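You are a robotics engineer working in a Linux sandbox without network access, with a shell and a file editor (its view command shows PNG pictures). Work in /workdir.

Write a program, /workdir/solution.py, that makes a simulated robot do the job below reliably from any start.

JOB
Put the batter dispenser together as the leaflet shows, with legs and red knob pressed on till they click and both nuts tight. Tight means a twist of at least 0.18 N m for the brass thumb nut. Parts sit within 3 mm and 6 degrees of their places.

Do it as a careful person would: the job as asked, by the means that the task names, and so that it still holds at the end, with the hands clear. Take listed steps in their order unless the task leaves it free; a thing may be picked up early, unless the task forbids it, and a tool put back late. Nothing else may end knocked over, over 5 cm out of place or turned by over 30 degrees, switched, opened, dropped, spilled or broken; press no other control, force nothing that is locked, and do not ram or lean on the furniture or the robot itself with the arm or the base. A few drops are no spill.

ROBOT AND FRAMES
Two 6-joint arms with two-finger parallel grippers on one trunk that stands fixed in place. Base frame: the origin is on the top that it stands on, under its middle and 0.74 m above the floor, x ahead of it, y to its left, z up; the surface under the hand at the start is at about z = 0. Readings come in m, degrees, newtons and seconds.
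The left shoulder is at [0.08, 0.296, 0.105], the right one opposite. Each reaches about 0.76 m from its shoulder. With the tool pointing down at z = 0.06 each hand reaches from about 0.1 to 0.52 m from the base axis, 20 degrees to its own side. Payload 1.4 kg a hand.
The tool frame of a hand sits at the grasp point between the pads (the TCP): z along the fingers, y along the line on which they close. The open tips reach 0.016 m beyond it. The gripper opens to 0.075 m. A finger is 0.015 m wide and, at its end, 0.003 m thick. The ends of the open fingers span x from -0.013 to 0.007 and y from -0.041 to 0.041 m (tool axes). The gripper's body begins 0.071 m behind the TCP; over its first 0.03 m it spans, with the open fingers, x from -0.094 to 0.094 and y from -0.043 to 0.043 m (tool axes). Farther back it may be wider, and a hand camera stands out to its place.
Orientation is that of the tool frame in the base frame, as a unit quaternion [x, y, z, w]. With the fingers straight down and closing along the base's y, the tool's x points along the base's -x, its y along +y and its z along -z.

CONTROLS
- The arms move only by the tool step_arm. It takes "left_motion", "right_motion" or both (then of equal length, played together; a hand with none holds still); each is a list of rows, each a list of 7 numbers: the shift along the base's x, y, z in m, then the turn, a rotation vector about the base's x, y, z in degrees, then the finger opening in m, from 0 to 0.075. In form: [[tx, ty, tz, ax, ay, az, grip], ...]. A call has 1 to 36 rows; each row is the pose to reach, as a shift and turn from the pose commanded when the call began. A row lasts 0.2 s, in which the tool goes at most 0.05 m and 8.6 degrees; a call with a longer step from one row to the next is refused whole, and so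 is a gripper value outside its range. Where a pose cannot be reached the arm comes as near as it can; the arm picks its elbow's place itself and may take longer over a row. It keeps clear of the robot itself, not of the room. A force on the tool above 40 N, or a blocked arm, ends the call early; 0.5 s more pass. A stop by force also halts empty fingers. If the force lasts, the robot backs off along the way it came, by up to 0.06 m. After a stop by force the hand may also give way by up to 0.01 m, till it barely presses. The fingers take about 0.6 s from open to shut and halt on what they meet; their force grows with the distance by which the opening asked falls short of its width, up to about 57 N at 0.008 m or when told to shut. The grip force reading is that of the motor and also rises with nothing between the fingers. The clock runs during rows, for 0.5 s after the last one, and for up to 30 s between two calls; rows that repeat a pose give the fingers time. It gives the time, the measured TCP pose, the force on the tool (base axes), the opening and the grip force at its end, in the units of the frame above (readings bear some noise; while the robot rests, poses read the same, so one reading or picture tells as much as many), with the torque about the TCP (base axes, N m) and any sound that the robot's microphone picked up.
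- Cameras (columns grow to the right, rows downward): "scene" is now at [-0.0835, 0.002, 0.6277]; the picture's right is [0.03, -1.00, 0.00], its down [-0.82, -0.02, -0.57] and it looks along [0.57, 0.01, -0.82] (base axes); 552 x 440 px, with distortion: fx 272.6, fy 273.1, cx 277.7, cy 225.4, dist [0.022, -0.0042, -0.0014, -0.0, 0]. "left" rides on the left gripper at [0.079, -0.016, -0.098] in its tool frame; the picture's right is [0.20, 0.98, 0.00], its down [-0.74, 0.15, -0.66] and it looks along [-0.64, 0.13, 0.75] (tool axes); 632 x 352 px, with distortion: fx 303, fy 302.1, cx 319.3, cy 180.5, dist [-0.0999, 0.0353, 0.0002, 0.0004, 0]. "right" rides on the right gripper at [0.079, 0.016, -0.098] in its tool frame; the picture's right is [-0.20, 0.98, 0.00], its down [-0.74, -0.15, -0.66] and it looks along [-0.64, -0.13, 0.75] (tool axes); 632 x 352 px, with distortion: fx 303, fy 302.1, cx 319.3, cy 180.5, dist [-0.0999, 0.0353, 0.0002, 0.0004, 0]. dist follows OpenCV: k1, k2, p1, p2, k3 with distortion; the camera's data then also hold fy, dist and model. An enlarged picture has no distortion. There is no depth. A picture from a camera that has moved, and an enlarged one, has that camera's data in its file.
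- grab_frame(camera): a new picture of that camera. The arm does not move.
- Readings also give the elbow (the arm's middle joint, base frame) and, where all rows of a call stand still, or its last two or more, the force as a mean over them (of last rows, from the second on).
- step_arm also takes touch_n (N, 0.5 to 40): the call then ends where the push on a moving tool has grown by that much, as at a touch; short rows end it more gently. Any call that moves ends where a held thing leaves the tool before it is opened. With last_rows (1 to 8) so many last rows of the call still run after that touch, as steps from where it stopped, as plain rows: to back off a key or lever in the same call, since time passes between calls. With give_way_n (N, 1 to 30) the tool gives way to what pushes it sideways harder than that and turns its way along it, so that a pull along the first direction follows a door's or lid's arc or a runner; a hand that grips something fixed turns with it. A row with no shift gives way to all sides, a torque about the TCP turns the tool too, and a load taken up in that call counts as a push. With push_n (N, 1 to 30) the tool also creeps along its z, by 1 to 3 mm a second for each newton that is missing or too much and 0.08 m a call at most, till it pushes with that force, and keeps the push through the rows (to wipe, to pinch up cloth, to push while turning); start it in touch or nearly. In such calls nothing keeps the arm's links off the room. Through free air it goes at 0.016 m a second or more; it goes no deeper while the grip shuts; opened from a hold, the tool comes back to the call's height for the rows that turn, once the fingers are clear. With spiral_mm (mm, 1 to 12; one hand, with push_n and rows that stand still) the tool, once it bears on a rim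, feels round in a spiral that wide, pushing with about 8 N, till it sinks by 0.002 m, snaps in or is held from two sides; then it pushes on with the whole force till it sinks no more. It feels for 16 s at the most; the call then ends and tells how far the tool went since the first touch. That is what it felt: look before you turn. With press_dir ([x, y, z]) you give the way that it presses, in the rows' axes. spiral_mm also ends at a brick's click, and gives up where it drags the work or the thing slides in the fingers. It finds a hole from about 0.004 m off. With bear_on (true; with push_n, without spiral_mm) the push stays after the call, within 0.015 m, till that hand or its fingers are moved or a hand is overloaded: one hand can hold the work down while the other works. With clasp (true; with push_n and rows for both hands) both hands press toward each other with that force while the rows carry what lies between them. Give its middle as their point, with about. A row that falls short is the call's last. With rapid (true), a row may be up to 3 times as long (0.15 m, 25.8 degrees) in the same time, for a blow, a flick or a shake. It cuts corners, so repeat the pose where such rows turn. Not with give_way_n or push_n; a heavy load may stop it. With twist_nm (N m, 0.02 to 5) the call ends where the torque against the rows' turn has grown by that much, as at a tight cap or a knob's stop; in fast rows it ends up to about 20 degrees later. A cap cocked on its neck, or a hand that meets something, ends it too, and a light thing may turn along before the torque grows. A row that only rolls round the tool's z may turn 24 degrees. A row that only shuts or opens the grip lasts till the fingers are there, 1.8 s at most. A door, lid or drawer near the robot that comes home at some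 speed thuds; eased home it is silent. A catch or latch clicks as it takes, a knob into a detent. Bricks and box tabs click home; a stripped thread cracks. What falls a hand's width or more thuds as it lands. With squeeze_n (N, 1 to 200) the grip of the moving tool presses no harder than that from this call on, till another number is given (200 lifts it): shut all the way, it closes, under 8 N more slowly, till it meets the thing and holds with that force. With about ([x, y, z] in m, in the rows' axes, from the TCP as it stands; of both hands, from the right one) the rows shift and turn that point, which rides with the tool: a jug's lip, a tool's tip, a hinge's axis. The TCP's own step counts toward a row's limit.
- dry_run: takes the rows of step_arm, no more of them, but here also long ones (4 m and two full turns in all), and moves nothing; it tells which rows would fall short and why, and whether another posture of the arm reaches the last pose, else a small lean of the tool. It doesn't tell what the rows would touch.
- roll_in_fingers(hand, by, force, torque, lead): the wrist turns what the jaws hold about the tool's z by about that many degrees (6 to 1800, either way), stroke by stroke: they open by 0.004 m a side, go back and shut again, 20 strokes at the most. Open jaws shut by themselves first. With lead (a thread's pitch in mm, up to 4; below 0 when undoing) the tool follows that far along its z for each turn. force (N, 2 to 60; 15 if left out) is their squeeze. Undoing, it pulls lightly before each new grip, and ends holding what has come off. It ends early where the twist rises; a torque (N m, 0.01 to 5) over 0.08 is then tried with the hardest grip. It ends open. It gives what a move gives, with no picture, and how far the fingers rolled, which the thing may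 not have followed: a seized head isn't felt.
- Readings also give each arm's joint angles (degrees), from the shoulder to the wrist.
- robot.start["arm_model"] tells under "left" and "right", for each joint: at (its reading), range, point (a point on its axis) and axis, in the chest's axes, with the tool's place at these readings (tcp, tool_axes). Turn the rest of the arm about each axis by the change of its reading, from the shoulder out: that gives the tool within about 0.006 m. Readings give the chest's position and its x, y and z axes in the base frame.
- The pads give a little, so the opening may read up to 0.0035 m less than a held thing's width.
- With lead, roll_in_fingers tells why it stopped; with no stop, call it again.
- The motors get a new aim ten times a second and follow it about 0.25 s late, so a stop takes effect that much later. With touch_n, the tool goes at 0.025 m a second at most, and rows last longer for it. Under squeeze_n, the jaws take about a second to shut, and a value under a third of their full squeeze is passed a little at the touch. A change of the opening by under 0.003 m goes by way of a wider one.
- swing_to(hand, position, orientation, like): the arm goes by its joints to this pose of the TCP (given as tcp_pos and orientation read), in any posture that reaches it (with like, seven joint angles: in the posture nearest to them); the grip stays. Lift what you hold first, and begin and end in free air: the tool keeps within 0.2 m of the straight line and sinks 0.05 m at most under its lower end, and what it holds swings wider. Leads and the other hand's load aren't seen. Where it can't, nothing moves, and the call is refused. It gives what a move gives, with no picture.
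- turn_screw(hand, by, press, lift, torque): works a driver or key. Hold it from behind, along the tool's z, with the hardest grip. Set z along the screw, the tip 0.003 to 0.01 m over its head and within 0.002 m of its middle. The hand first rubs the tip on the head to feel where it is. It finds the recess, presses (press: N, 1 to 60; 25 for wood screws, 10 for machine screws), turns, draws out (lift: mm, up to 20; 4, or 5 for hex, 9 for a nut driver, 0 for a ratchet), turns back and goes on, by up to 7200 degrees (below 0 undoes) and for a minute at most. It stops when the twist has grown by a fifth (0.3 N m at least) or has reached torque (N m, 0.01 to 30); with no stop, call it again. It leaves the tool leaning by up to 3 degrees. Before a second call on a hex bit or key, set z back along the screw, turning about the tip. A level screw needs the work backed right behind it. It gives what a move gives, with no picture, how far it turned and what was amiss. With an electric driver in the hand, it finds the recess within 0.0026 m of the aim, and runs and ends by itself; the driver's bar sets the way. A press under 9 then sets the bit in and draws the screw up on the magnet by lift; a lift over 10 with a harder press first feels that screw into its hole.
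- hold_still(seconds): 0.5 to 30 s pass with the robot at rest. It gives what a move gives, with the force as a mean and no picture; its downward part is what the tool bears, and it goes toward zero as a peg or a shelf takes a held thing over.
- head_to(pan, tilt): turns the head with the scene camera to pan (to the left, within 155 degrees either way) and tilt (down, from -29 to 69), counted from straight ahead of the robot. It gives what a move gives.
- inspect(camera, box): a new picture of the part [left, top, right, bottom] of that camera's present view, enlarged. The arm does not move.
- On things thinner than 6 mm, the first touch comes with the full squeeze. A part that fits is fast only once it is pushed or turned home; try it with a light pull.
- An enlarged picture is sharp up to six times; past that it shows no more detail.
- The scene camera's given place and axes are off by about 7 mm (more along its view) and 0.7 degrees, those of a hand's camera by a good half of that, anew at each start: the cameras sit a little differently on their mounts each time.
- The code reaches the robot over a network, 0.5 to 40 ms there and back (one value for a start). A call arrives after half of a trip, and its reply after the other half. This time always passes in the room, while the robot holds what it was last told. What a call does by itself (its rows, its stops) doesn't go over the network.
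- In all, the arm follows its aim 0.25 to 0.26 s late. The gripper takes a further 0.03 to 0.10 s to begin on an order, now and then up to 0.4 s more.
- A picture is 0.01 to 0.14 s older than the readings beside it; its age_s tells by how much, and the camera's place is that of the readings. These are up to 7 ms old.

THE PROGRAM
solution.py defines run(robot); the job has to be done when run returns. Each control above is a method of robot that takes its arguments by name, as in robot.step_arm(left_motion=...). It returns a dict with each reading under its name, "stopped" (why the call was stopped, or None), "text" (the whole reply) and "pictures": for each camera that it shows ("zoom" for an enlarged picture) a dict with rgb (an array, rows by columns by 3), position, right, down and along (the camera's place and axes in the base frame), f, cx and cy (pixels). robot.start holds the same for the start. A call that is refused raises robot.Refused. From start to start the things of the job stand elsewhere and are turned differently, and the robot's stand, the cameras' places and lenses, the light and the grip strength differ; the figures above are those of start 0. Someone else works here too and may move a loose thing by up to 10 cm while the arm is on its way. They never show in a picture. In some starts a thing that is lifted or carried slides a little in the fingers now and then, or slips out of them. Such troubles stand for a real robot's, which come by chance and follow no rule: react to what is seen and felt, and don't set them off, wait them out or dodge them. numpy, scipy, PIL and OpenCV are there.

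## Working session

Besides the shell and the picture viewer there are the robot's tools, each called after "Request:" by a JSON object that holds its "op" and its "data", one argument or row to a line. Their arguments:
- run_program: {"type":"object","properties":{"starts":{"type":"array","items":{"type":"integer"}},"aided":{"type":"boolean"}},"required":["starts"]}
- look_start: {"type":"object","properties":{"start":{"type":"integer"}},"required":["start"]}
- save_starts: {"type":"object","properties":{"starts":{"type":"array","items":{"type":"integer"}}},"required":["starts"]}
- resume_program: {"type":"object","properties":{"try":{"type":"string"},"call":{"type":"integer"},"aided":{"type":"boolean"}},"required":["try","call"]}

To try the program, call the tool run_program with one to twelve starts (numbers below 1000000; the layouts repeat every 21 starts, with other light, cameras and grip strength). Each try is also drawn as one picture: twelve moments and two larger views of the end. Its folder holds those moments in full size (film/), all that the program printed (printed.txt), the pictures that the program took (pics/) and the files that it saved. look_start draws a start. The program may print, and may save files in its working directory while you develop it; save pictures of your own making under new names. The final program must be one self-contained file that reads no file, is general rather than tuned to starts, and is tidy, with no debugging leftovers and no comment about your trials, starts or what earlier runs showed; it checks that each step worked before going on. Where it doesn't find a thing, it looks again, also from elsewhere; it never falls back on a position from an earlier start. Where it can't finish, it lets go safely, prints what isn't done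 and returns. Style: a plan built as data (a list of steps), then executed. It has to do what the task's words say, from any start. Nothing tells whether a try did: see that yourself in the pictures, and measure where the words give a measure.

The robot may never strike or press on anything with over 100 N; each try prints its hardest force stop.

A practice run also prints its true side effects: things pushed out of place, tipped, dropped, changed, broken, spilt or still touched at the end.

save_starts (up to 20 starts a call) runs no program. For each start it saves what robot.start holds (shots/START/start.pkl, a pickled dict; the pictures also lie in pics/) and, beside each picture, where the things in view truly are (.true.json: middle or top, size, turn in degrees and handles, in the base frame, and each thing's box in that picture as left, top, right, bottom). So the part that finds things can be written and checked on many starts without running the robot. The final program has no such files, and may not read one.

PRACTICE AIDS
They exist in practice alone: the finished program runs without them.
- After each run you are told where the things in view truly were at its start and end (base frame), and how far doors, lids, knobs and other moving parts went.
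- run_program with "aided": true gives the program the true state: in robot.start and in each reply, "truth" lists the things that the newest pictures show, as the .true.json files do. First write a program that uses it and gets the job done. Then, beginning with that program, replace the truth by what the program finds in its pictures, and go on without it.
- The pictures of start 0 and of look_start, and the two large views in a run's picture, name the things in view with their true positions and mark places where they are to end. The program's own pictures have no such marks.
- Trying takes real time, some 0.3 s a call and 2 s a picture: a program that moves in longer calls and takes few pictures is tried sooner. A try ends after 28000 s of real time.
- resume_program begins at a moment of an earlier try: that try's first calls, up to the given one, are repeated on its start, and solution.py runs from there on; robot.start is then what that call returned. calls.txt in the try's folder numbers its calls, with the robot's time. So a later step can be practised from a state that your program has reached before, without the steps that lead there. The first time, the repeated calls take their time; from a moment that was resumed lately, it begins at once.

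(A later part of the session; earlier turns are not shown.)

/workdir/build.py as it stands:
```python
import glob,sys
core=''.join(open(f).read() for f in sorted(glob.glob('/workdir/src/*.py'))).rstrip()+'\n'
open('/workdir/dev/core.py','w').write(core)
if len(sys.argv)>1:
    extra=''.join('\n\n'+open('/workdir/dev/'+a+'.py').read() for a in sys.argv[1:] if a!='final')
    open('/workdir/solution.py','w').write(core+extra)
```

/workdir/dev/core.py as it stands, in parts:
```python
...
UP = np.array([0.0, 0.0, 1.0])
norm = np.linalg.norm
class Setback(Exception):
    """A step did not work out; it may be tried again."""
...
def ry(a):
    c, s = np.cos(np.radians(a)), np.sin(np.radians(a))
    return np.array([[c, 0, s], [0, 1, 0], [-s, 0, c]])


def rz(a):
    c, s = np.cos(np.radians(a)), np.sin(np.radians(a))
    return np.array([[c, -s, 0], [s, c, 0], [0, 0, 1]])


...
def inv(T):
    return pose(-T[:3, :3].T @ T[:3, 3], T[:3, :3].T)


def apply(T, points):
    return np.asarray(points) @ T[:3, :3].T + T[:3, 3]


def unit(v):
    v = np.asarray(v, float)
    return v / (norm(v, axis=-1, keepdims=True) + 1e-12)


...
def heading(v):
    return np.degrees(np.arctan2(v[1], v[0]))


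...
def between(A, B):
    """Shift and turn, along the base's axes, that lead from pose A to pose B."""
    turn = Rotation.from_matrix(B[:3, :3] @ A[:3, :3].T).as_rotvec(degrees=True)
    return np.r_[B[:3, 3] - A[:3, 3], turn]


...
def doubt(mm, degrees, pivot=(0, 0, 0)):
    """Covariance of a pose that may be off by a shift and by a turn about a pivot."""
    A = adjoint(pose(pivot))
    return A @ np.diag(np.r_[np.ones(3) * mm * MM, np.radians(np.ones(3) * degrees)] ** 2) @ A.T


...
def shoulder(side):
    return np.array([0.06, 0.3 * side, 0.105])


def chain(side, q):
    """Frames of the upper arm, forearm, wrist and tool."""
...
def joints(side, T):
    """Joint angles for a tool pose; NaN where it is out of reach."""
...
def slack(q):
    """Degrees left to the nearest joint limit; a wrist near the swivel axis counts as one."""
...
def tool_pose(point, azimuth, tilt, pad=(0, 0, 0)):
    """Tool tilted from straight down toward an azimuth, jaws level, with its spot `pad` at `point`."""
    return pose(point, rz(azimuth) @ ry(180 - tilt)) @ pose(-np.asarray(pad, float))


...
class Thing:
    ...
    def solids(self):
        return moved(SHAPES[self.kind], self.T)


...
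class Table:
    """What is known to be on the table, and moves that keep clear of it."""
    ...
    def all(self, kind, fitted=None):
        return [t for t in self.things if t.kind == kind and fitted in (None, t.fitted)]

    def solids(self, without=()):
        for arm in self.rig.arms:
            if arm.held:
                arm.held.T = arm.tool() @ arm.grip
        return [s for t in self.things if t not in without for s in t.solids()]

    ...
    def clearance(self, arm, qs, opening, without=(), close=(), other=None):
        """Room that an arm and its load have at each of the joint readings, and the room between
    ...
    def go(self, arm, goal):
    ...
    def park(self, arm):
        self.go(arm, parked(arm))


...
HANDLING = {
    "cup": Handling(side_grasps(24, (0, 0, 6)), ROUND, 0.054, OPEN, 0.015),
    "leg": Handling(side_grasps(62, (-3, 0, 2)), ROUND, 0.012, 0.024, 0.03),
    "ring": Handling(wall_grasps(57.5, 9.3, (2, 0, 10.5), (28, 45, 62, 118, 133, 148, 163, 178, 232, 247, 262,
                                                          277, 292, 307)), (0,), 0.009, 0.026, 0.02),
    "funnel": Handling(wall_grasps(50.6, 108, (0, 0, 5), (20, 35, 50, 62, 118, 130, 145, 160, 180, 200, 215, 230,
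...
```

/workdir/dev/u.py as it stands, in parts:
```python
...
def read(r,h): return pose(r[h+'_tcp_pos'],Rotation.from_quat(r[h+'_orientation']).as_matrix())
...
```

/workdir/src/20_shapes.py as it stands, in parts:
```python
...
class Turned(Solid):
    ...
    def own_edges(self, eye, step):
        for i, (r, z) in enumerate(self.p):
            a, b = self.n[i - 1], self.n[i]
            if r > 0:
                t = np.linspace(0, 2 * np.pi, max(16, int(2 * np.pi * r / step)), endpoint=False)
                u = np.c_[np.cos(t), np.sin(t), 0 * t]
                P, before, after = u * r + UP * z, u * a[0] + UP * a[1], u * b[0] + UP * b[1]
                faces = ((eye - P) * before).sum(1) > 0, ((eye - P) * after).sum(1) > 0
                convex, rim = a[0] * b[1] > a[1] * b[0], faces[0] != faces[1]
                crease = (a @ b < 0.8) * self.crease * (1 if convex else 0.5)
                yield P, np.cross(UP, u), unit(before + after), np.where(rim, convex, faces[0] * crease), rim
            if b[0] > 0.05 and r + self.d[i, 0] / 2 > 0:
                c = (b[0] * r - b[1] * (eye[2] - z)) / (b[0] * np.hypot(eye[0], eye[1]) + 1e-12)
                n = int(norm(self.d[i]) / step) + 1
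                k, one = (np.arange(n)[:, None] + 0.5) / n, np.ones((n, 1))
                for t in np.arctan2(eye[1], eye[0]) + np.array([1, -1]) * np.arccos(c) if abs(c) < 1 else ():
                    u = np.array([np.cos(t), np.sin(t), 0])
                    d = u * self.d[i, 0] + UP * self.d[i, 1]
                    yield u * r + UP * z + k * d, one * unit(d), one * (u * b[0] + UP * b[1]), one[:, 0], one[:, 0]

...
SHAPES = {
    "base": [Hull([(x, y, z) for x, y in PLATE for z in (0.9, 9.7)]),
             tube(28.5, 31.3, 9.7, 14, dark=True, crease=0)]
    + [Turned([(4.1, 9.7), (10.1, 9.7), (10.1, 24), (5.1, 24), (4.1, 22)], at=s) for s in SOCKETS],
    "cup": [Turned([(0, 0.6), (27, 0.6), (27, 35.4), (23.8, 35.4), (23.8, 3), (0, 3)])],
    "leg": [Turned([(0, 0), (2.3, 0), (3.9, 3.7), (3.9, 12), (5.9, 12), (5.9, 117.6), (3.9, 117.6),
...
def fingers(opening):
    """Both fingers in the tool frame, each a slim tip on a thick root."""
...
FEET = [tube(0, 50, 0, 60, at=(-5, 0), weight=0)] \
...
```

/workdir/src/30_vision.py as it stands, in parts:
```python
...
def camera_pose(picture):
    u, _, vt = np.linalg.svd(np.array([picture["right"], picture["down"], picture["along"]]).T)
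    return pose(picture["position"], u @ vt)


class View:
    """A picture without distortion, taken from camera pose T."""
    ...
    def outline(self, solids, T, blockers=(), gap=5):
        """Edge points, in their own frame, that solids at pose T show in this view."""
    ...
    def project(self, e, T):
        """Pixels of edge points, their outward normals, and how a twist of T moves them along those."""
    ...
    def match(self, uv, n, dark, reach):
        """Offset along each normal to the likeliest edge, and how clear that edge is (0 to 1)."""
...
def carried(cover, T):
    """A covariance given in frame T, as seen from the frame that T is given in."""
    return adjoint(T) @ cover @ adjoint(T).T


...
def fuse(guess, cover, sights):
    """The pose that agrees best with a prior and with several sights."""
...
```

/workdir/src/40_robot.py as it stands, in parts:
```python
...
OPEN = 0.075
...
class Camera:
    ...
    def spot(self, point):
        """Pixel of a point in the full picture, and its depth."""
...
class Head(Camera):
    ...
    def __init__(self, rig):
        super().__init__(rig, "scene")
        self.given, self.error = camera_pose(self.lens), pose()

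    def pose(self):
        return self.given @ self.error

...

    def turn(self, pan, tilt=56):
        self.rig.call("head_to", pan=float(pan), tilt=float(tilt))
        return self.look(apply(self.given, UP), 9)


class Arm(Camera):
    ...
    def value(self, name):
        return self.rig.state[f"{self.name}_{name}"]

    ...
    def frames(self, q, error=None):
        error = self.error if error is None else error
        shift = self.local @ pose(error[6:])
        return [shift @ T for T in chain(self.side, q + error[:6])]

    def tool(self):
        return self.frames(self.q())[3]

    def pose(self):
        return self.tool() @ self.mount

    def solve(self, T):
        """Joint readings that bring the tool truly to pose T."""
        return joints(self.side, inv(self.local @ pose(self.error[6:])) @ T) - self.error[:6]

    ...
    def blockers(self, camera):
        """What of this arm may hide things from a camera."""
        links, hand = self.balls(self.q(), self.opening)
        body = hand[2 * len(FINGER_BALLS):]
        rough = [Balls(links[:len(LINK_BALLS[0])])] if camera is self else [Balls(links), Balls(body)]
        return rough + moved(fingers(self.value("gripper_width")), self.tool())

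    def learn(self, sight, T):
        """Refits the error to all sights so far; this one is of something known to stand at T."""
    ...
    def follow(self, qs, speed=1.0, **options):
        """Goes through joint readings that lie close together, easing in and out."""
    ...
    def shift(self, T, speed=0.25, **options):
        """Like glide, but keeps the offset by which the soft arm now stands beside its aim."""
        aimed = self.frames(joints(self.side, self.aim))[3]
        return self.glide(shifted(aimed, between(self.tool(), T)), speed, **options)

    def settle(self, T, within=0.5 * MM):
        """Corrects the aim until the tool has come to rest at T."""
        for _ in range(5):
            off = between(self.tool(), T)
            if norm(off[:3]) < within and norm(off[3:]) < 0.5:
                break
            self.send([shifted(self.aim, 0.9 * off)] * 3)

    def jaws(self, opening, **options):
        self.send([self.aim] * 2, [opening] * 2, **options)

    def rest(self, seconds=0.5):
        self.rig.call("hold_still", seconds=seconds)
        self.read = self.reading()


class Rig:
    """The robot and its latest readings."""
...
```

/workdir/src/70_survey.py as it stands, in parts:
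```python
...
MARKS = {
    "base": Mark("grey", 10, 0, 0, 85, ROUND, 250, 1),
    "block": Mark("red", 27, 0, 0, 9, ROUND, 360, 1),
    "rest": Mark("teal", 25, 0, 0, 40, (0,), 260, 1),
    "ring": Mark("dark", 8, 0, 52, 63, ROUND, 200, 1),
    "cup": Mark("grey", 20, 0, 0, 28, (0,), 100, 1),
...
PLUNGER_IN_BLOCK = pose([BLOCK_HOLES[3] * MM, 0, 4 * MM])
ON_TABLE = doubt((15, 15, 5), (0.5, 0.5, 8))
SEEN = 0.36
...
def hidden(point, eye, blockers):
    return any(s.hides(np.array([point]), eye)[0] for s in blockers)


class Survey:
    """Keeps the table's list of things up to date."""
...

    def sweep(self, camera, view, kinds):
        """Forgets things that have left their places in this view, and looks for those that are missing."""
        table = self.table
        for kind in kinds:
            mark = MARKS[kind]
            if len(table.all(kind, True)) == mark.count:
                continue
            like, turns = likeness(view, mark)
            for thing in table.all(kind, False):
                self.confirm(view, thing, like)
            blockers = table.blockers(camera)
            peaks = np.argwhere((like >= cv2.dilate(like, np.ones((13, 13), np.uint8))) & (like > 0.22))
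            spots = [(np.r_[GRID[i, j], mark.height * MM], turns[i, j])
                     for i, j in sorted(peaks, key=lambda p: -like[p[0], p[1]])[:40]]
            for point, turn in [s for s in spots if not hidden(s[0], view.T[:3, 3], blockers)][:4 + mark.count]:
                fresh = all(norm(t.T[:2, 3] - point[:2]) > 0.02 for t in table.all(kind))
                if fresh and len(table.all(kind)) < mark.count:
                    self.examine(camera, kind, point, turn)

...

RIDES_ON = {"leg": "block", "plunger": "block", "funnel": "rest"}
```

View /workdir/v/a.png

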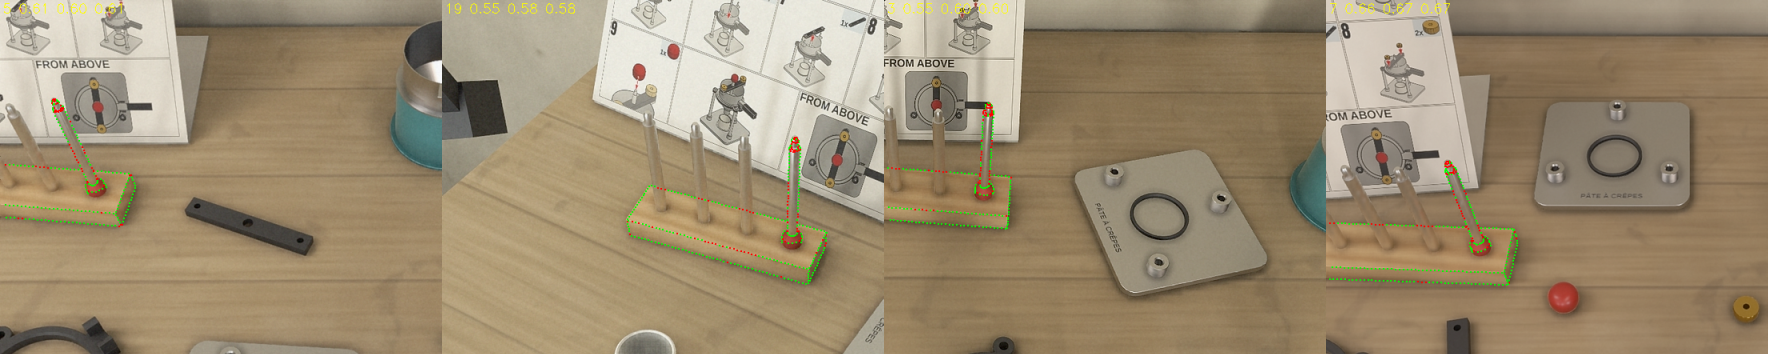

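```bash
cd /workdir && python3 - <<'E'
s=open('src/20_shapes.py').read()
s=s.replace('''                yield P, np.cross(UP, u), unit(before + after), np.where(rim, convex, faces[0] * crease), rim
''','''                weight = np.where(rim, convex, faces[0] * crease) * min(1, 2 * np.pi * r / step / len(t))
                yield P, np.cross(UP, u), unit(before + after), weight, rim
''')
open('src/20_shapes.py','w').write(s)
s=open('src/70_survey.py').read()
s=s.replace('''RIDES_ON = {"leg": "block", "plunger": "block", "funnel": "rest"}


''','').replace('ON_TABLE = ','RIDES_ON = {"leg": "block", "plunger": "block", "funnel": "rest"}\nON_TABLE = ',1)
s=s.replace('''    def sweep(self''','''    def update(self, wanted):
        """Looks over the table, from more sides while a loose thing of the wanted kinds is missing."""
        table = self.table
        for arm in table.rig.arms:
            table.park(arm)
        for pan in (0, 35, -35):
            self.sweep(self.head, self.head.turn(pan), MARKS)
            if all(table.all(kind, False) or table.all(kind) and kind == "base" for kind in wanted):
                return
        raise Setback("can't find the " + " or ".join(kind for kind in wanted if not table.all(kind, False)))

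    def sweep(self''')
s=s.rstrip()+'\n\n\n'
open('src/70_survey.py','w').write(s)
s=open('src/40_robot.py').read()
s=s.replace('''        self.given, self.error = camera_pose(self.lens), pose()
''','''        self.given, self.error, self.pan = camera_pose(self.lens), pose(), None
''')
s=s.replace('''    def turn(self, pan, tilt=56):
        self.rig.call("head_to", pan=float(pan), tilt=float(tilt))
        return self.look(apply(self.given, UP), 9)
''','''    def turn(self, pan):
        """Turns the head and returns its whole view."""
        if pan != self.pan:
            self.rig.call("head_to", pan=float(pan), tilt=56.0)
            self.pan = pan
        return super().look(apply(self.given, UP), 9)

    def look(self, point, width):
        uv, depth = self.spot(point)
        if min(*uv, *(self.size - uv)) < min(0.4 * width * self.lens["f"] / depth, 60):
            self.turn(35 * np.sign(point[1]) * (abs(point[1]) > 0.25))
        return super().look(point, width)
''')
open('src/40_robot.py','w').write(s)
E
cat > src/75_calibrate.py <<'E'
# ---------------------------------------------------------------- getting ready

def rise(arm, top=0.235):
    """Lifts the hand straight up from where it stands, leaning it outward as far as the wrist needs."""
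    T, qs, tilt = arm.tool(), [], 0
    out = rz(heading(T[:3, 3] - shoulder(arm.side)))
    for z in np.arange(T[2, 3], top, 0.008):
        for tilt in np.arange(tilt, 60, 0.5):
            q = arm.solve(pose([T[0, 3], T[1, 3], z], out @ ry(-tilt) @ out.T @ T[:3, :3]))
            if slack(q) > min(4, slack(arm.q()) - 0.1):
                qs.append(q)
                break
    if qs:
        arm.follow(qs, 0.5)


def viewpoint(arm, point, azimuth, tilt, distance):
    """Tool pose from which the hand camera sees a point beyond the fingertips."""
    R = tool_pose(point, azimuth, tilt)[:3, :3]
    return pose(point - R @ (arm.mount[:3, 3] + distance * unit([-0.45, 0.1 * arm.side, 0.89])), R)


def viewpoints(table, arm, point, count, distances=(0.23, 0.28, 0.34, 0.42)):
    """Joint readings, unlike each other, from which the hand camera has a clear view of a point."""
    out, found = heading(point - shoulder(arm.side)), []
    for swing in (0, 20, -20, 40, -40):
        for tilt in (8, 20, 32, 44):
            qs = [arm.solve(viewpoint(arm, point, out + swing, tilt, d)) for d in distances]
            qs = [q for q in qs if slack(q) > 8 and table.clearance(arm, [q], OPEN)[0][0] > 0.05]
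            found += [q for q in qs if not hidden(point + 0.03 * UP, (arm.frames(q)[3] @ arm.mount)[:3, 3],
                                                  table.solids() + FEET)][:1]
    chosen = found[:1]
    while len(chosen) < min(count, len(found)):
        chosen.append(max(found, key=lambda q: norm(q - np.array(chosen), axis=1).min()))
    return chosen[:1] + sorted(chosen[1:], key=lambda q: q[4])


def find_fingers(arm):
    """Finds how the camera sits on the hand from where it sees the fingers."""
    given, sights = inv(arm.given_mount), []
    cover = doubt(2.5, 0.25, arm.given_mount[:3, 3])
    for opening in (0.03, OPEN):
        arm.jaws(opening)
        view = arm.look(apply(arm.tool(), [0, 0, -0.006]), 0.06)
        view.T = pose()
        sights.append(view.locate(fingers(arm.value("gripper_width")), [given], cover, 0.009))
    if min(s.score for s in sights) > 0.5:
        arm.mount = inv(fuse(given, cover, sights))
    return min(s.score for s in sights) > 0.5


def calibrate(table, arm):
    """Learns an arm's error from views of the base."""
    base = table.all("base")[0]
    middle, mounted = apply(base.T, [0, 0.01, 0.01]), False
    for q in viewpoints(table, arm, middle, 7):
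        table.go(arm, q)
        mounted = mounted or find_fingers(arm)
        view = arm.look(middle, 0.3 if len(arm.records) < 2 else 0.22)
        wide = 1 / (1 + len(arm.records))
        cover = carried(doubt(3 + 20 * wide, 0.5 + 4 * wide), inv(base.T) @ view.T)
        rolls = (0, -4, 4) if wide > 0.4 else (0,)
        guesses = [view.T @ pose(R=rz(roll)) @ inv(view.T) @ base.T for roll in rolls]
        sight = view.locate(SHAPES["base"], guesses, cover, 0.01 + 0.06 * wide, table.blockers(arm, [base]), 5)
        if sight.score > 0.45:
            arm.learn(sight, base.T)
    if not mounted or len(arm.records) < 3:
        raise Setback(f"the {arm.name} hand's camera doesn't find its fingers and the base")


E
cat > dev/hook.py <<'E'
# ---- development hook
import os, pickle, time
np.set_printoptions(precision=2, suppress=True, linewidth=170)
DEV = dict(calls=0, n=0, rig=None, tag='')
os.makedirs('ov', exist_ok=True)
LOG = open('log.txt', 'w')
def log(*a): print(f"[{DEV['calls']} {DEV['rig'].state['time_s']:.0f}s]", *a, file=LOG, flush=True)
def mm(d): return np.r_[np.asarray(d)[:3] * 1e3, np.asarray(d)[3:]]
def kindof(solids):
    for k, v in SHAPES.items():
        if solids is v: return k
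    return f'{len(solids)}solids'
_call = Rig.call
def call(self, control, **a):
    DEV['rig'] = self; r = _call(self, control, **a); DEV['calls'] += 1
    if control == 'inspect': DEV['cam'] = a['camera']
    extra = {k: v for k, v in r.items() if not k.startswith(('left_', 'right_', 'chest', 'head pan')) and k not in ('pictures', 'text', 'truth', 'time_s', 'stopped', 'stops so far') and 'joints allow' not in k}
    if extra or r['stopped']: log('   reply', control, r['stopped'], extra)
    return r
Rig.call = call
_locate = View.locate
def locate(self, solids, guesses, cover, reach, blockers=(), tries=3):
    t = time.process_time(); s = _locate(self, solids, guesses, cover, reach, blockers, tries); DEV['n'] += 1
    im = (255 * (self.rgb[..., ::-1] / 255) ** .75).astype(np.uint8).copy()
    e = self.outline(solids, s.T, blockers)
    if len(e.point):
        uv, n, _ = self.project(e, s.T); d, q = self.match(uv, n, e.dark, 2)
        for p, a, b in zip(uv, d, q):
            x, y = int(p[0]), int(p[1]); im[y:y + 2, x:x + 2] = (0, 255, 0) if b > .3 and abs(a) < 1.2 else (0, 0, 255)
    name = f"{DEV['n']:03d} {DEV.get('cam')} {kindof(solids)} {s.score:.2f}"
    cv2.putText(im, name, (3, 16), 0, .55, (0, 255, 255), 2); cv2.imwrite(f"ov/{DEV['n']:03d}.jpg", im)
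    c = e.point.mean(0) if len(e.point) else np.zeros(3)
    log('   see', name, len(e.point), mm(between(guesses[0] @ pose(c), s.T @ pose(c))), f'{time.process_time() - t:.1f}s')
    pickle.dump((cv2.imencode('.png', self.rgb)[1], self.T, self.f, self.centre, solids, guesses, cover, reach, blockers, tries, s), open(f"ov/{DEV['n']:03d}.pkl", 'wb')) if DEV.get('keep') else 0
    return s
View.locate = locate
def checkpoint(job, name):
    rig = job.rig; robot, rig.robot = rig.robot, None; pics = rig.state.pop('pictures', None)
    pickle.dump((job, DEV['calls']), open(f'{name}.pkl', 'wb')); rig.robot = robot; log('checkpoint', name, DEV['calls'])
def restore(robot, path):
    job, DEV['calls'] = pickle.load(open(path, 'rb')); job.rig.robot = robot; job.rig.state.update(robot.start); DEV['rig'] = job.rig
    return job
E
cat > dev/e1.py <<'E'
def run(robot):
    rig = Rig(robot); DEV['rig'] = rig; DEV['keep']=1; table = Table(rig); survey = Survey(table)
    for a in rig.arms: rise(a)
    survey.update(['base', 'cup'])
    log(sorted(t.kind for t in table.things))
    base = table.all('base')[0]
    for a in rig.arms:
        q0 = joints(a.side, pose([.398,.297*a.side,.12],ry(178)))
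        calibrate(table, a)
        log(a.name, 'error', a.error[:6], a.error[6:] * 1e3, 'mount', mm(between(a.given_mount, a.mount)), 'at start', mm(between(chain(a.side,q0)[3], a.frames(q0)[3])))
        for q, seen, T, _ in a.records: log('   resid', mm(between(T, a.frames(q)[3] @ a.mount @ seen)))
        T = a.tool()
        for d in ([0,0,.02],[.002,0,0],[-.001,0,0],[0,.001,0],[0,-.002,0],[0,0,-.01]):
            T = pose(d) @ T; a.shift(T); e0 = mm(between(T, a.tool()))[:3]; a.rest(); e1 = mm(between(T, a.tool()))[:3]; n = DEV['calls']; a.settle(T)
            log('step', d, e0, e1, 'settled', mm(between(T, a.tool())), DEV['calls'] - n, 'aim-read', mm(between(a.read, a.aim))[:3], a.value('wrist_force'))
        table.park(a)
    log('base', base.T[:3, 3], apply(base.T, [0, .01, 0]) * 1e3, heading(base.T[:3, 0]))
E
python3 build.py hook e1
```

```text
(no output)
```

Request:
{"op": "run_program", "data": {
  "starts": [16,3]
}}

```text
start 16: the program crashed; ended at 12 s after 7 calls; force stops 0; side effects: none; picture: runs/013_start16/film.png
truly, at the start (base frame, m): dispenser base middle [0.272, 0.068, 0.012], turned 4.0 degrees; drip cup middle [0.344, 0.543, 0.018], turned -35.0 degrees; carrier ring middle [0.246, 0.305, 0.014], turned -60.0 degrees; batter funnel middle [0.421, -0.244, 0.07], turned -90.0 degrees; valve plunger middle [0.433, 0.221, 0.078], turned -88.0 degrees; guide bar middle [0.361, -0.078, 0.005], turned 167.0 degrees; dispenser leg middle [0.428, 0.365, 0.075], turned -88.0 degrees; dispenser leg middle [0.43, 0.317, 0.075], turned -88.0 degrees; dispenser leg middle [0.431, 0.269, 0.075], turned -88.0 degrees; brass thumb nut middle [0.26, -0.158, 0.007], turned -146.0 degrees; brass thumb nut middle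 [0.281, -0.413, 0.007], turned 140.0 degrees; red plunger knob middle [0.501, -0.012, 0.013], turned 92.0 degrees; drying block middle [0.431, 0.293, 0.011], turned -88.0 degrees; funnel rest middle [0.421, -0.199, 0.038], turned -80.0 degrees; dispenser leaflet middle [0.579, 0.35, 0.133], turned -90.0 degrees
truly, at the end (base frame, m): dispenser base middle [0.272, 0.068, 0.012], turned 4.0 degrees; drip cup middle [0.344, 0.543, 0.018], turned -35.0 degrees; carrier ring middle [0.246, 0.305, 0.014], turned -60.0 degrees; batter funnel middle [0.421, -0.244, 0.07], turned -90.0 degrees; valve plunger middle [0.433, 0.221, 0.078], turned -88.0 degrees; guide bar middle [0.361, -0.078, 0.005], turned 167.0 degrees; dispenser leg middle [0.428, 0.365, 0.075], turned -88.0 degrees; dispenser leg middle [0.43, 0.317, 0.075], turned -88.0 degrees; dispenser leg middle [0.431, 0.269, 0.075], turned -88.0 degrees; brass thumb nut middle [0.26, -0.158, 0.007], turned -146.0 degrees; brass thumb nut middle [0.281, -0.413, 0.007], turned 140.0 degrees; red plunger knob middle [0.501, -0.012, 0.013], turned 92.0 degrees
Traceback (most recent call last):
  File "solution.py", line 1296, in run
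    survey.update(['base', 'cup'])
    ~~~~~~~~~~~~~^^^^^^^^^^^^^^^^^
  File "solution.py", line 1075, in update
    self.sweep(self.head, self.head.turn(pan), MARKS)
    ~~~~~~~~~~^^^^^^^^^^^^^^^^^^^^^^^^^^^^^^^^^^^^^^^
  File "solution.py", line 1097, in sweep
    self.examine(camera, kind, point, turn)
    ~~~~~~~~~~~~^^^^^^^^^^^^^^^^^^^^^^^^^^^
  File "solution.py", line 1127, in examine
    sight = view.locate(solids, guesses, ON_TABLE, reach, table.blockers(camera), tries=5)
  File "solution.py", line 1282, in locate
    pickle.dump((cv2.imencode('.png', self.rgb)[1], self.T, self.f, self.centre, solids, guesses, cover, reach, blockers, tries, s), open(f"ov/{DEV['n']:03d}.pkl", 'wb')) if DEV.get('keep') else 0
    ~~~~~~~~~~~^^^^^^^^^^^^^^^^^^^^^^^^^^^^^^^^^^^^^^^^^^^^^^^^^^^^^^^^^^^^^^^^^^^^^^^^^^^^^^^^^^^^^^^^^^^^^^^^^^^^^^^^^^^^^^^^^^^^^^^^^^^^^^^^^^^^^^^^^^^^^^^^^^^^^^^^^^^
_pickle.PicklingError: Can't pickle <class '<run_path>.Hull'>: import of module '<run_path>' failed

start 3: the program crashed; ended at 13 s after 7 calls; force stops 0; side effects: none; picture: runs/013_start3/film.png
truly, at the start (base frame, m): dispenser base middle [0.417, -0.23, 0.012], turned -166.0 degrees; drip cup middle [0.35, 0.188, 0.018], turned 168.0 degrees; carrier ring middle [0.195, -0.032, 0.014], turned -104.0 degrees; batter funnel middle [0.434, -0.483, 0.07], turned -113.0 degrees; valve plunger middle [0.436, -0.029, 0.078], turned -95.0 degrees; guide bar middle [0.181, -0.27, 0.005], turned 44.0 degrees; dispenser leg middle [0.449, 0.115, 0.075], turned -95.0 degrees; dispenser leg middle [0.445, 0.067, 0.075], turned -95.0 degrees; dispenser leg middle [0.441, 0.019, 0.075], turned -95.0 degrees; brass thumb nut middle [0.155, -0.498, 0.007], turned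 -57.0 degrees; red plunger knob middle [0.282, -0.652, 0.013], turned -77.0 degrees; funnel rest middle [0.452, -0.442, 0.038], turned -103.0 degrees; drying block middle [0.443, 0.043, 0.011], turned -95.0 degrees; dispenser leaflet middle [0.631, 0.136, 0.133], turned -90.0 degrees
truly, at the end (base frame, m): dispenser base middle [0.417, -0.23, 0.012], turned -166.0 degrees; drip cup middle [0.35, 0.188, 0.018], turned 168.0 degrees; carrier ring middle [0.195, -0.032, 0.014], turned -104.0 degrees; batter funnel middle [0.434, -0.483, 0.07], turned -113.0 degrees; valve plunger middle [0.436, -0.029, 0.078], turned -95.0 degrees; guide bar middle [0.181, -0.27, 0.005], turned 44.0 degrees; dispenser leg middle [0.449, 0.115, 0.075], turned -95.0 degrees; dispenser leg middle [0.445, 0.067, 0.075], turned -95.0 degrees; dispenser leg middle [0.441, 0.019, 0.075], turned -95.0 degrees; brass thumb nut middle [0.155, -0.498, 0.007], turned -57.0 degrees; red plunger knob middle [0.282, -0.652, 0.013], turned -77.0 degrees
Traceback (most recent call last):
  File "solution.py", line 1296, in run
    survey.update(['base', 'cup'])
    ~~~~~~~~~~~~~^^^^^^^^^^^^^^^^^
  File "solution.py", line 1075, in update
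    self.sweep(self.head, self.head.turn(pan), MARKS)
    ~~~~~~~~~~^^^^^^^^^^^^^^^^^^^^^^^^^^^^^^^^^^^^^^^
  File "solution.py", line 1097, in sweep
    self.examine(camera, kind, point, turn)
    ~~~~~~~~~~~~^^^^^^^^^^^^^^^^^^^^^^^^^^^
  File "solution.py", line 1127, in examine
    sight = view.locate(solids, guesses, ON_TABLE, reach, table.blockers(camera), tries=5)
  File "solution.py", line 1282, in locate
    pickle.dump((cv2.imencode('.png', self.rgb)[1], self.T, self.f, self.centre, solids, guesses, cover, reach, blockers, tries, s), open(f"ov/{DEV['n']:03d}.pkl", 'wb')) if DEV.get('keep') else 0
    ~~~~~~~~~~~^^^^^^^^^^^^^^^^^^^^^^^^^^^^^^^^^^^^^^^^^^^^^^^^^^^^^^^^^^^^^^^^^^^^^^^^^^^^^^^^^^^^^^^^^^^^^^^^^^^^^^^^^^^^^^^^^^^^^^^^^^^^^^^^^^^^^^^^^^^^^^^^^^^^^^^^^^^
_pickle.PicklingError: Can't pickle <class '<run_path>.Hull'>: import of module '<run_path>' failed
```

```bash
cd /workdir && cat > build.py <<'E'
import glob,sys
core=''.join(open(f).read() for f in sorted(glob.glob('/workdir/src/*.py'))).rstrip()+'\n'
open('/workdir/dev/core.py','w').write(core)
if sys.argv[1:]==['final']: open('/workdir/solution.py','w').write(core)
elif len(sys.argv)>1:
    head="import sys; sys.path.insert(0,'/workdir/dev')\nimport core\nfrom core import *\n"
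    open('/workdir/solution.py','w').write(head+''.join('\n\n'+open('/workdir/dev/'+a+'.py').read() for a in sys.argv[1:]))
E
cat > tools/ov.py <<'E'
import sys,glob,cv2,numpy as np
# ov.py RUN cols scale n1 n2-n3 ... -> v/a.png
d=sorted(glob.glob('/workdir/runs/'+sys.argv[1]+'*'))[-1]; cols,sc=int(sys.argv[2]),float(sys.argv[3]); ns=[]
for a in sys.argv[4:]:
    p=a.split('-'); ns+=range(int(p[0]),int(p[-1])+1)
ims=[cv2.imread(f'{d}/ov/{n:03d}.jpg') for n in ns]; ims=[cv2.resize(i,None,fx=sc,fy=sc,interpolation=cv2.INTER_AREA if sc<1 else cv2.INTER_CUBIC) for i in ims if i is not None]
h=max(i.shape[0] for i in ims); w=max(i.shape[1] for i in ims); M=np.zeros((-(-len(ims)//cols)*h,cols*w,3),np.uint8)
for k,i in enumerate(ims): M[k//cols*h:k//cols*h+i.shape[0],k%cols*w:k%cols*w+i.shape[1]]=i
cv2.imwrite('/workdir/v/a.png',M)
E
python3 build.py hook e1
```

```text
(no output)
```

Request:
{"op": "run_program", "data": {
  "starts": [16,3],
  "aided": true
}}

```text
start 16: the program ran to its end; ended at 148 s after 128 calls; force stops 0; side effects: none; picture: runs/014_start16/film.png
truly, at the start (base frame, m): dispenser base middle [0.272, 0.068, 0.012], turned 4.0 degrees; drip cup middle [0.344, 0.543, 0.018], turned -35.0 degrees; carrier ring middle [0.246, 0.305, 0.014], turned -60.0 degrees; batter funnel middle [0.421, -0.244, 0.07], turned -90.0 degrees; valve plunger middle [0.433, 0.221, 0.078], turned -88.0 degrees; guide bar middle [0.361, -0.078, 0.005], turned 167.0 degrees; dispenser leg middle [0.428, 0.365, 0.075], turned -88.0 degrees; dispenser leg middle [0.43, 0.317, 0.075], turned -88.0 degrees; dispenser leg middle [0.431, 0.269, 0.075], turned -88.0 degrees; brass thumb nut middle [0.26, -0.158, 0.007], turned -146.0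 degrees; brass thumb nut middle [0.281, -0.413, 0.007], turned 140.0 degrees; red plunger knob middle [0.501, -0.012, 0.013], turned 92.0 degrees; drying block middle [0.431, 0.293, 0.011], turned -88.0 degrees; funnel rest middle [0.421, -0.199, 0.038], turned -80.0 degrees; dispenser leaflet middle [0.579, 0.35, 0.133], turned -90.0 degrees
truly, at the end (base frame, m): dispenser base middle [0.272, 0.068, 0.012], turned 4.0 degrees; drip cup middle [0.344, 0.543, 0.018], turned -35.0 degrees; carrier ring middle [0.246, 0.305, 0.014], turned -60.0 degrees; batter funnel middle [0.421, -0.244, 0.07], turned -90.0 degrees; valve plunger middle [0.433, 0.221, 0.078], turned -88.0 degrees; guide bar middle [0.361, -0.078, 0.005], turned 167.0 degrees; dispenser leg middle [0.428, 0.365, 0.075], turned -88.0 degrees; dispenser leg middle [0.43, 0.317, 0.075], turned -88.0 degrees; dispenser leg middle [0.431, 0.269, 0.075], turned -88.0 degrees; brass thumb nut middle [0.26, -0.158, 0.007], turned -146.0 degrees; brass thumb nut middle [0.281, -0.413, 0.007], turned 140.0 degrees; red plunger knob middle [0.501, -0.012, 0.013], turned 92.0 degrees

start 3: the program ran to its end; ended at 140 s after 118 calls; force stops 0; side effects: none; picture: runs/014_start3/film.png
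truly, at the start (base frame, m): dispenser base middle [0.417, -0.23, 0.012], turned -166.0 degrees; drip cup middle [0.35, 0.188, 0.018], turned 168.0 degrees; carrier ring middle [0.195, -0.032, 0.014], turned -104.0 degrees; batter funnel middle [0.434, -0.483, 0.07], turned -113.0 degrees; valve plunger middle [0.436, -0.029, 0.078], turned -95.0 degrees; guide bar middle [0.181, -0.27, 0.005], turned 44.0 degrees; dispenser leg middle [0.449, 0.115, 0.075], turned -95.0 degrees; dispenser leg middle [0.445, 0.067, 0.075], turned -95.0 degrees; dispenser leg middle [0.441, 0.019, 0.075], turned -95.0 degrees; brass thumb nut middle [0.155, -0.498, 0.007], turned -57.0 degrees; red plunger knob middle [0.282, -0.652, 0.013], turned -77.0 degrees; funnel rest middle [0.452, -0.442, 0.038], turned -103.0 degrees; drying block middle [0.443, 0.043, 0.011], turned -95.0 degrees; dispenser leaflet middle [0.631, 0.136, 0.133], turned -90.0 degrees
truly, at the end (base frame, m): dispenser base middle [0.417, -0.23, 0.012], turned -166.0 degrees; drip cup middle [0.35, 0.188, 0.018], turned 168.0 degrees; carrier ring middle [0.195, -0.032, 0.014], turned -104.0 degrees; batter funnel middle [0.434, -0.483, 0.07], turned -113.0 degrees; valve plunger middle [0.436, -0.029, 0.078], turned -95.0 degrees; guide bar middle [0.181, -0.27, 0.005], turned 44.0 degrees; dispenser leg middle [0.449, 0.115, 0.075], turned -95.0 degrees; dispenser leg middle [0.445, 0.067, 0.075], turned -95.0 degrees; dispenser leg middle [0.441, 0.019, 0.075], turned -95.0 degrees; brass thumb nut middle [0.155, -0.498, 0.007], turned -57.0 degrees; red plunger knob middle [0.282, -0.652, 0.013], turned -77.0 degrees
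```

```bash
cd /workdir && cat runs/014_start16/log.txt | cut -c1-190; grep -E "error|resid|base \[|\['" runs/014_start3/log.txt | cut -c1-220
```

```text
[6 12s]    reply inspect None {'1.02 times; it has an f, cx and cy of its own': ''}
[7 12s]    reply inspect None {'4.98 times; it has an f, cx and cy of its own': ''}
[7 12s]    see 001 scene base 0.80 574 [  3.78 -11.9   -1.23  -0.28   0.53   4.08] 0.5s
[8 12s]    reply inspect None {'3.80 times; it has an f, cx and cy of its own': ''}
[8 12s]    see 002 scene 2solids 0.68 337 [ 45.87  46.88  -2.75  -0.15  -0.18 -88.23] 0.6s
[9 12s]    reply inspect None {'1.83 times; it has an f, cx and cy of its own': ''}
[9 12s]    see 003 scene leaflet 0.91 231 [-26.52  87.16  -0.62   0.12   0.16   5.23] 0.1s
[10 12s]    reply inspect None {'5.11 times; it has an f, cx and cy of its own': ''}
[10 12s]    see 004 scene 2solids 0.65 661 [ 41.1  -19.51   1.08  -0.22  -0.16   0.  ] 0.4s
[11 12s]    reply inspect None {'4.24 times; it has an f, cx and cy of its own': ''}
[11 12s]    see 005 scene funnel 0.57 650 [-17.85  -2.86  -1.4    0.73  -0.44 -90.44] 0.8s
[12 12s]    reply inspect None {'6.00 times; it has an f, cx and cy of its own': ''}
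[12 12s]    see 006 scene ring 0.62 743 [ -1.39  -5.86  -2.28  -0.08  -0.18 -59.72] 0.8s
[13 12s]    reply inspect None {'6.02 times; it has an f, cx and cy of its own': ''}
[13 12s]    see 007 scene cup 0.13 195 [-9.36  4.78 -0.23  0.   -0.03  0.  ] 0.2s
[14 12s]    reply inspect None {'6.12 times; it has an f, cx and cy of its own': ''}
[14 12s]    see 008 scene cup 0.87 170 [-1.96 -6.09 -3.04 -0.02 -0.26 -0.  ] 0.2s
[15 12s]    reply inspect None {'6.01 times; it has an f, cx and cy of its own': ''}
[15 12s]    see 009 scene bar 0.88 324 [ 6.9  -0.59  2.07  0.04 -0.1   4.02] 0.3s
[16 12s]    reply inspect None {'6.03 times; it has an f, cx and cy of its own': ''}
[16 12s]    see 010 scene nut 0.53 77 [ 3.98  0.25  0.05  0.01 -0.01 -0.  ] 0.2s
[17 12s]    reply inspect None {'6.02 times; it has an f, cx and cy of its own': ''}
[17 12s]    see 011 scene nut 0.54 69 [ 3.4   0.86 -1.16  0.01  0.01 -0.  ] 0.2s
[18 12s]    reply inspect None {'6.00 times; it has an f, cx and cy of its own': ''}
[18 12s]    see 012 scene knob 0.54 46 [ 4.71 -0.22  0.44  0.    0.   -0.  ] 0.1s
[18 12s] ['bar', 'base', 'block', 'cup', 'funnel', 'knob', 'leaflet', 'leg', 'leg', 'leg', 'nut', 'nut', 'plunger', 'rest', 'ring']
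[21 23s]    reply inspect None {'2.31 times; it has an f, cx and cy of its own': ''}
[21 23s]    see 013 left 4solids 0.49 392 [-1.71  1.87 -1.51 -0.01  0.16  0.36] 0.1s
[23 24s]    reply inspect None {'2.31 times; it has an f, cx and cy of its own': ''}
[23 24s]    see 014 left 4solids 0.55 322 [-1.63  1.7  -1.02  0.01  0.07  0.42] 0.0s
[24 24s]    reply inspect None {'0.93 times; it has an f, cx and cy of its own': ''}
[24 24s]    see 015 left base 0.81 356 [-9.51 35.91 -0.65  4.79  3.01  0.84] 0.3s
[27 28s]    reply inspect None {'2.31 times; it has an f, cx and cy of its own': ''}
[27 28s]    see 016 left 4solids 0.64 392 [-1.7   1.9  -1.64  0.    0.14  0.4 ] 0.1s
[29 29s]    reply inspect None {'2.31 times; it has an f, cx and cy of its own': ''}
[29 29s]    see 017 left 4solids 0.57 323 [-1.63  1.7  -0.94  0.02  0.07  0.4 ] 0.1s
[30 29s]    reply inspect None {'0.95 times; it has an f, cx and cy of its own': ''}
[30 29s]    see 018 left base 0.73 400 [ 1.75  0.63 -3.58 -1.32  0.49  0.05] 0.3s
[32 32s]    reply inspect None {'1.09 times; it has an f, cx and cy of its own': ''}
[32 32s]    see 019 left base 0.78 440 [ 1.37 -0.46  0.45 -0.08  0.32 -0.06] 0.3s
[34 34s]    reply inspect None {'1.22 times; it has an f, cx and cy of its own': ''}
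[34 34s]    see 020 left base 0.70 446 [ 2.48  0.67 -1.45  0.38 -0.22  0.07] 0.2s
[36 37s]    reply inspect None {'0.95 times; it has an f, cx and cy of its own': ''}
[36 37s]    see 021 left base 0.81 297 [ 0.09  0.51 -0.1   0.05  0.22 -0.04] 0.1s
[38 39s]    reply inspect None {'0.96 times; it has an f, cx and cy of its own': ''}
[38 39s]    see 022 left base 0.74 394 [ 0.26  0.44 -0.58  0.03  0.02 -0.13] 0.1s
[40 41s]    reply inspect None {'1.56 times; it has an f, cx and cy of its own': ''}
[40 41s]    see 023 left base 0.66 518 [-2.51 -1.45 -0.06  0.16  0.21  0.06] 0.1s
[40 41s] left error [ 1.07  0.09 -0.91 -4.73  1.37  1.91] [-15.01 -12.03  -3.09] mount [ 1.15  1.95  2.    0.38 -0.13 -0.11] at start [ 8.7  -7.99 -1.93 -1.2  -5.57 -0.95]
[40 41s]    resid [-0.8   0.12  0.01 -0.35  0.23 -0.21]
[40 41s]    resid [-1.39 -0.54  0.08 -0.12  0.09  0.23]
[40 41s]    resid [ 0.22 -0.67  0.38 -0.28  0.44 -0.06]
[40 41s]    resid [ 1.48  0.68 -0.25  0.16 -0.18 -0.05]
[40 41s]    resid [ 0.31  0.37 -0.09 -0.14  0.25 -0.05]
[40 41s]    resid [ 0.99  0.52 -0.2  -0.13 -0.02 -0.15]
[40 41s]    resid [-1.26 -0.39  0.36  0.05  0.09  0.07]
[47 49s] step [0, 0, 0.02] [-0.45  1.71 -1.25] [-0.15  1.82 -1.26] settled [ 0.14 -0.24 -0.23 -0.21  0.11  0.05] 5 aim-read [ 0.7   0.19 -0.1 ] [1.1, -0.4, 1.0]
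[54 57s] step [0.002, 0, 0] [-1.53 -0.01 -0.48] [-1.53 -0.01 -0.48] settled [ 0.02  0.01  0.04 -0.24 -0.24 -0.16] 5 aim-read [-0.7   0.36  0.13] [-0.3, -0.8, -0.7]
[59 62s] step [-0.001, 0, 0] [-0.13  0.56 -0.28] [-0.13  0.56 -0.28] settled [-0.15  0.17  0.23 -0.1   0.16 -0.04] 3 aim-read [ 0.29 -0.75 -0.77] [-1.8, -2.2, -2.0]
[65 69s] step [0, 0.001, 0] [ 0.04 -1.16  0.13] [ 0.04 -1.27  0.03] settled [ 0.12  0.08 -0.04 -0.13  0.1   0.24] 4 aim-read [-1.66 -0.05 -0.91] [-0.7, -0.5, -0.1]
[69 73s] step [0, -0.002, 0] [-0.99  0.13 -0.21] [-0.89  0.13 -0.21] settled [-0.16 -0.02 -0.22 -0.19 -0.16 -0.19] 2 aim-read [-0.2   0.19  0.41] [1.4, -0.1, -0.2]
[73 78s] step [0, 0, -0.01] [-0.42 -0.13  0.98] [-0.52 -0.24  0.99] settled [ 0.09 -0.38  0.17 -0.08  0.    0.19] 2 aim-read [-0.03  0.31 -0.35] [-0.9, 0.8, 0.1]
[77 88s]    reply inspect None {'2.29 times; it has an f, cx and cy of its own': ''}
[77 88s]    see 024 right 4solids 0.63 403 [ 2.37 -2.07  0.68  0.1   0.15  0.17] 0.1s
[79 89s]    reply inspect None {'2.29 times; it has an f, cx and cy of its own': ''}
[79 89s]    see 025 right 4solids 0.56 334 [ 2.34 -2.18  0.93  0.07  0.1   0.25] 0.1s
[80 89s]    reply inspect None {'0.93 times; it has an f, cx and cy of its own': ''}
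[80 89s]    see 026 right base 0.77 402 [-14.65  20.65   7.65   2.14  -0.11   4.63] 0.2s
[82 92s]    reply inspect None {'1.04 times; it has an f, cx and cy of its own': ''}
[82 92s]    see 027 right base 0.69 368 [ 0.35 -2.68 -4.18  0.15 -0.67 -0.7 ] 0.3s
[84 94s]    reply inspect None {'1.40 times; it has an f, cx and cy of its own': ''}
[84 94s]    see 028 right base 0.68 569 [-1.17 -0.19  0.63 -0.28  0.08 -0.36] 0.2s
[86 96s]    reply inspect None {'1.17 times; it has an f, cx and cy of its own': ''}
[86 96s]    see 029 right base 0.75 472 [ 0.07  1.71 -0.08 -0.19  0.45  0.17] 0.3s
[88 99s]    reply inspect None {'1.35 times; it has an f, cx and cy of its own': ''}
[88 99s]    see 030 right base 0.72 580 [ 1.08  1.58  0.42 -0.23  0.03 -0.05] 0.3s
[90 101s]    reply inspect None {'1.03 times; it has an f, cx and cy of its own': ''}
[90 101s]    see 031 right base 0.80 389 [-0.26  0.03  1.72 -0.28  0.51  0.06] 0.1s
[92 105s]    reply inspect None {'1.59 times; it has an f, cx and cy of its own': ''}
[92 105s]    see 032 right base 0.68 590 [-1.73  0.89  2.67 -0.15  0.16 -0.31] 0.2s
[92 105s] right error [-1.37  0.51  0.56  1.17  0.82  2.79] [ 8.92 -5.66  0.4 ] mount [-0.33 -2.52 -1.89  0.19 -0.09 -0.2 ] at start [  1.89 -13.86  -3.68  -0.77   2.23  -4.17]
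[92 105s]    resid [-0.02 -0.47  1.18  0.02  0.65  0.37]
[92 105s]    resid [ 0.61 -2.08 -1.28  0.5  -0.2  -0.25]
[92 105s]    resid [-0.95 -1.12 -0.71  0.12 -0.01 -0.14]
[92 105s]    resid [-0.12  0.7  -0.32  0.07  0.38  0.14]
[92 105s]    resid [ 0.97  1.   -0.61 -0.02  0.07  0.  ]
[92 105s]    resid [-0.16 -0.25  1.36 -0.15  0.55  0.08]
[92 105s]    resid [-1.02  0.34  1.23 -0.16  0.24 -0.26]
[99 113s] step [0, 0, 0.02] [ 0.52  0.47 -3.99] [ 0.53  0.47 -3.99] settled [-1.15 -0.    0.35 -0.19  0.3   0.28] 5 aim-read [ 1.   -0.47 -0.4 ] [1.4, -1.4, -1.3]
[106 121s] step [0.002, 0, 0] [ 0.77 -0.11  0.63] [ 0.66 -0.11  0.61] settled [ 0.26 -0.29  0.68 -0.05 -0.15  0.31] 5 aim-read [0.03 1.14 1.53] [0.5, 1.5, -0.9]
[113 129s] step [-0.001, 0, 0] [-0.45  0.89  0.88] [-0.45  0.89  0.88] settled [-0.17 -0.24  0.35 -0.03 -0.3   0.06] 5 aim-read [ 0.54  0.63 -0.17] [0.4, -0.5, 0.7]
[117 133s] step [0, 0.001, 0] [ 0.11 -0.81 -1.36] [ 0.11 -0.71 -1.36] settled [-0.17  0.02 -0.28 -0.18  0.2   0.03] 2 aim-read [0.94 1.57 2.22] [0.8, 0.7, -0.5]
[120 136s] step [0, -0.002, 0] [0.64 2.1  2.95] [0.74 2.1  2.85] settled [ 0.29 -0.15  0.2   0.32 -0.18  0.08] 1 aim-read [-0.01 -0.16 -0.58] [0.4, -0.3, 0.0]
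[127 144s] step [0, 0, -0.01] [ 0.08 -0.62  1.56] [ 0.28 -0.34  1.05] settled [-0.12 -0.87 -1.22 -0.21  0.07 -0.12] 5 aim-read [0.18 0.38 1.11] [-0.2, 0.8, -0.1]
[128 148s] base [0.28 0.05 0.  ] [282.68  58.14   0.  ] 4.075334695699086
[16 12s] ['bar', 'base', 'block', 'cup', 'funnel', 'knob', 'leaflet', 'leg', 'leg', 'leg', 'nut', 'plunger', 'rest', 'ring']
[34 39s] left error [ 0.46  1.57 -0.46  1.47 -0.44 -1.9 ] [-1.59 -2.89  3.81] mount [ 3.89  2.01 -6.47  0.02 -0.23 -0.1 ] at start [-5.54 -0.37 -2.11  0.42  2.57  2.37]
[34 39s]    resid [-3.67 -0.22 -0.41  0.03 -0.16 -0.05]
[34 39s]    resid [-1.8  -1.66  0.11  0.13  0.48 -0.08]
[34 39s]    resid [-0.65  0.31  1.51  0.01  0.19 -0.42]
[34 39s]    resid [ 6.42 -4.11 -4.54  0.24  0.38  0.19]
[34 39s]    resid [ 3.17 -0.3   0.4  -0.31  0.01  0.16]
[34 39s]    resid [-1.    2.71  0.68  0.09  0.02 -0.05]
[34 39s]    resid [-0.63  2.36  0.22  0.09 -0.24  0.13]
[87 103s] right error [-0.59 -0.08  2.    0.52 -0.89 -0.91] [12.52 -4.97  6.38] mount [-6.12 -1.09  2.14 -0.43  0.07 -0.38] at start [ 2.23 -6.56 -0.18  0.87  2.44  0.33]
[87 103s]    resid [-0.08 -0.13  1.08  0.39  0.26  0.02]
[87 103s]    resid [ 4.43  5.16 -4.3  -0.57 -0.1  -0.6 ]
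[87 103s]    resid [ 0.52 -0.24  0.36 -0.28  0.37  0.11]
[87 103s]    resid [-0.23 -0.9   0.21  0.3   0.15  0.1 ]
[87 103s]    resid [-1.46 -0.16  0.93  0.16  0.07  0.11]
[87 103s]    resid [ 0.45  0.03 -0.04  0.15  0.13 -0.08]
[87 103s]    resid [-1.25  0.93 -0.4   0.31  0.45 -0.02]
[118 140s] base [ 0.42 -0.23 -0.  ] [ 417.81 -234.92    0.  ] -166.37110915940997
```

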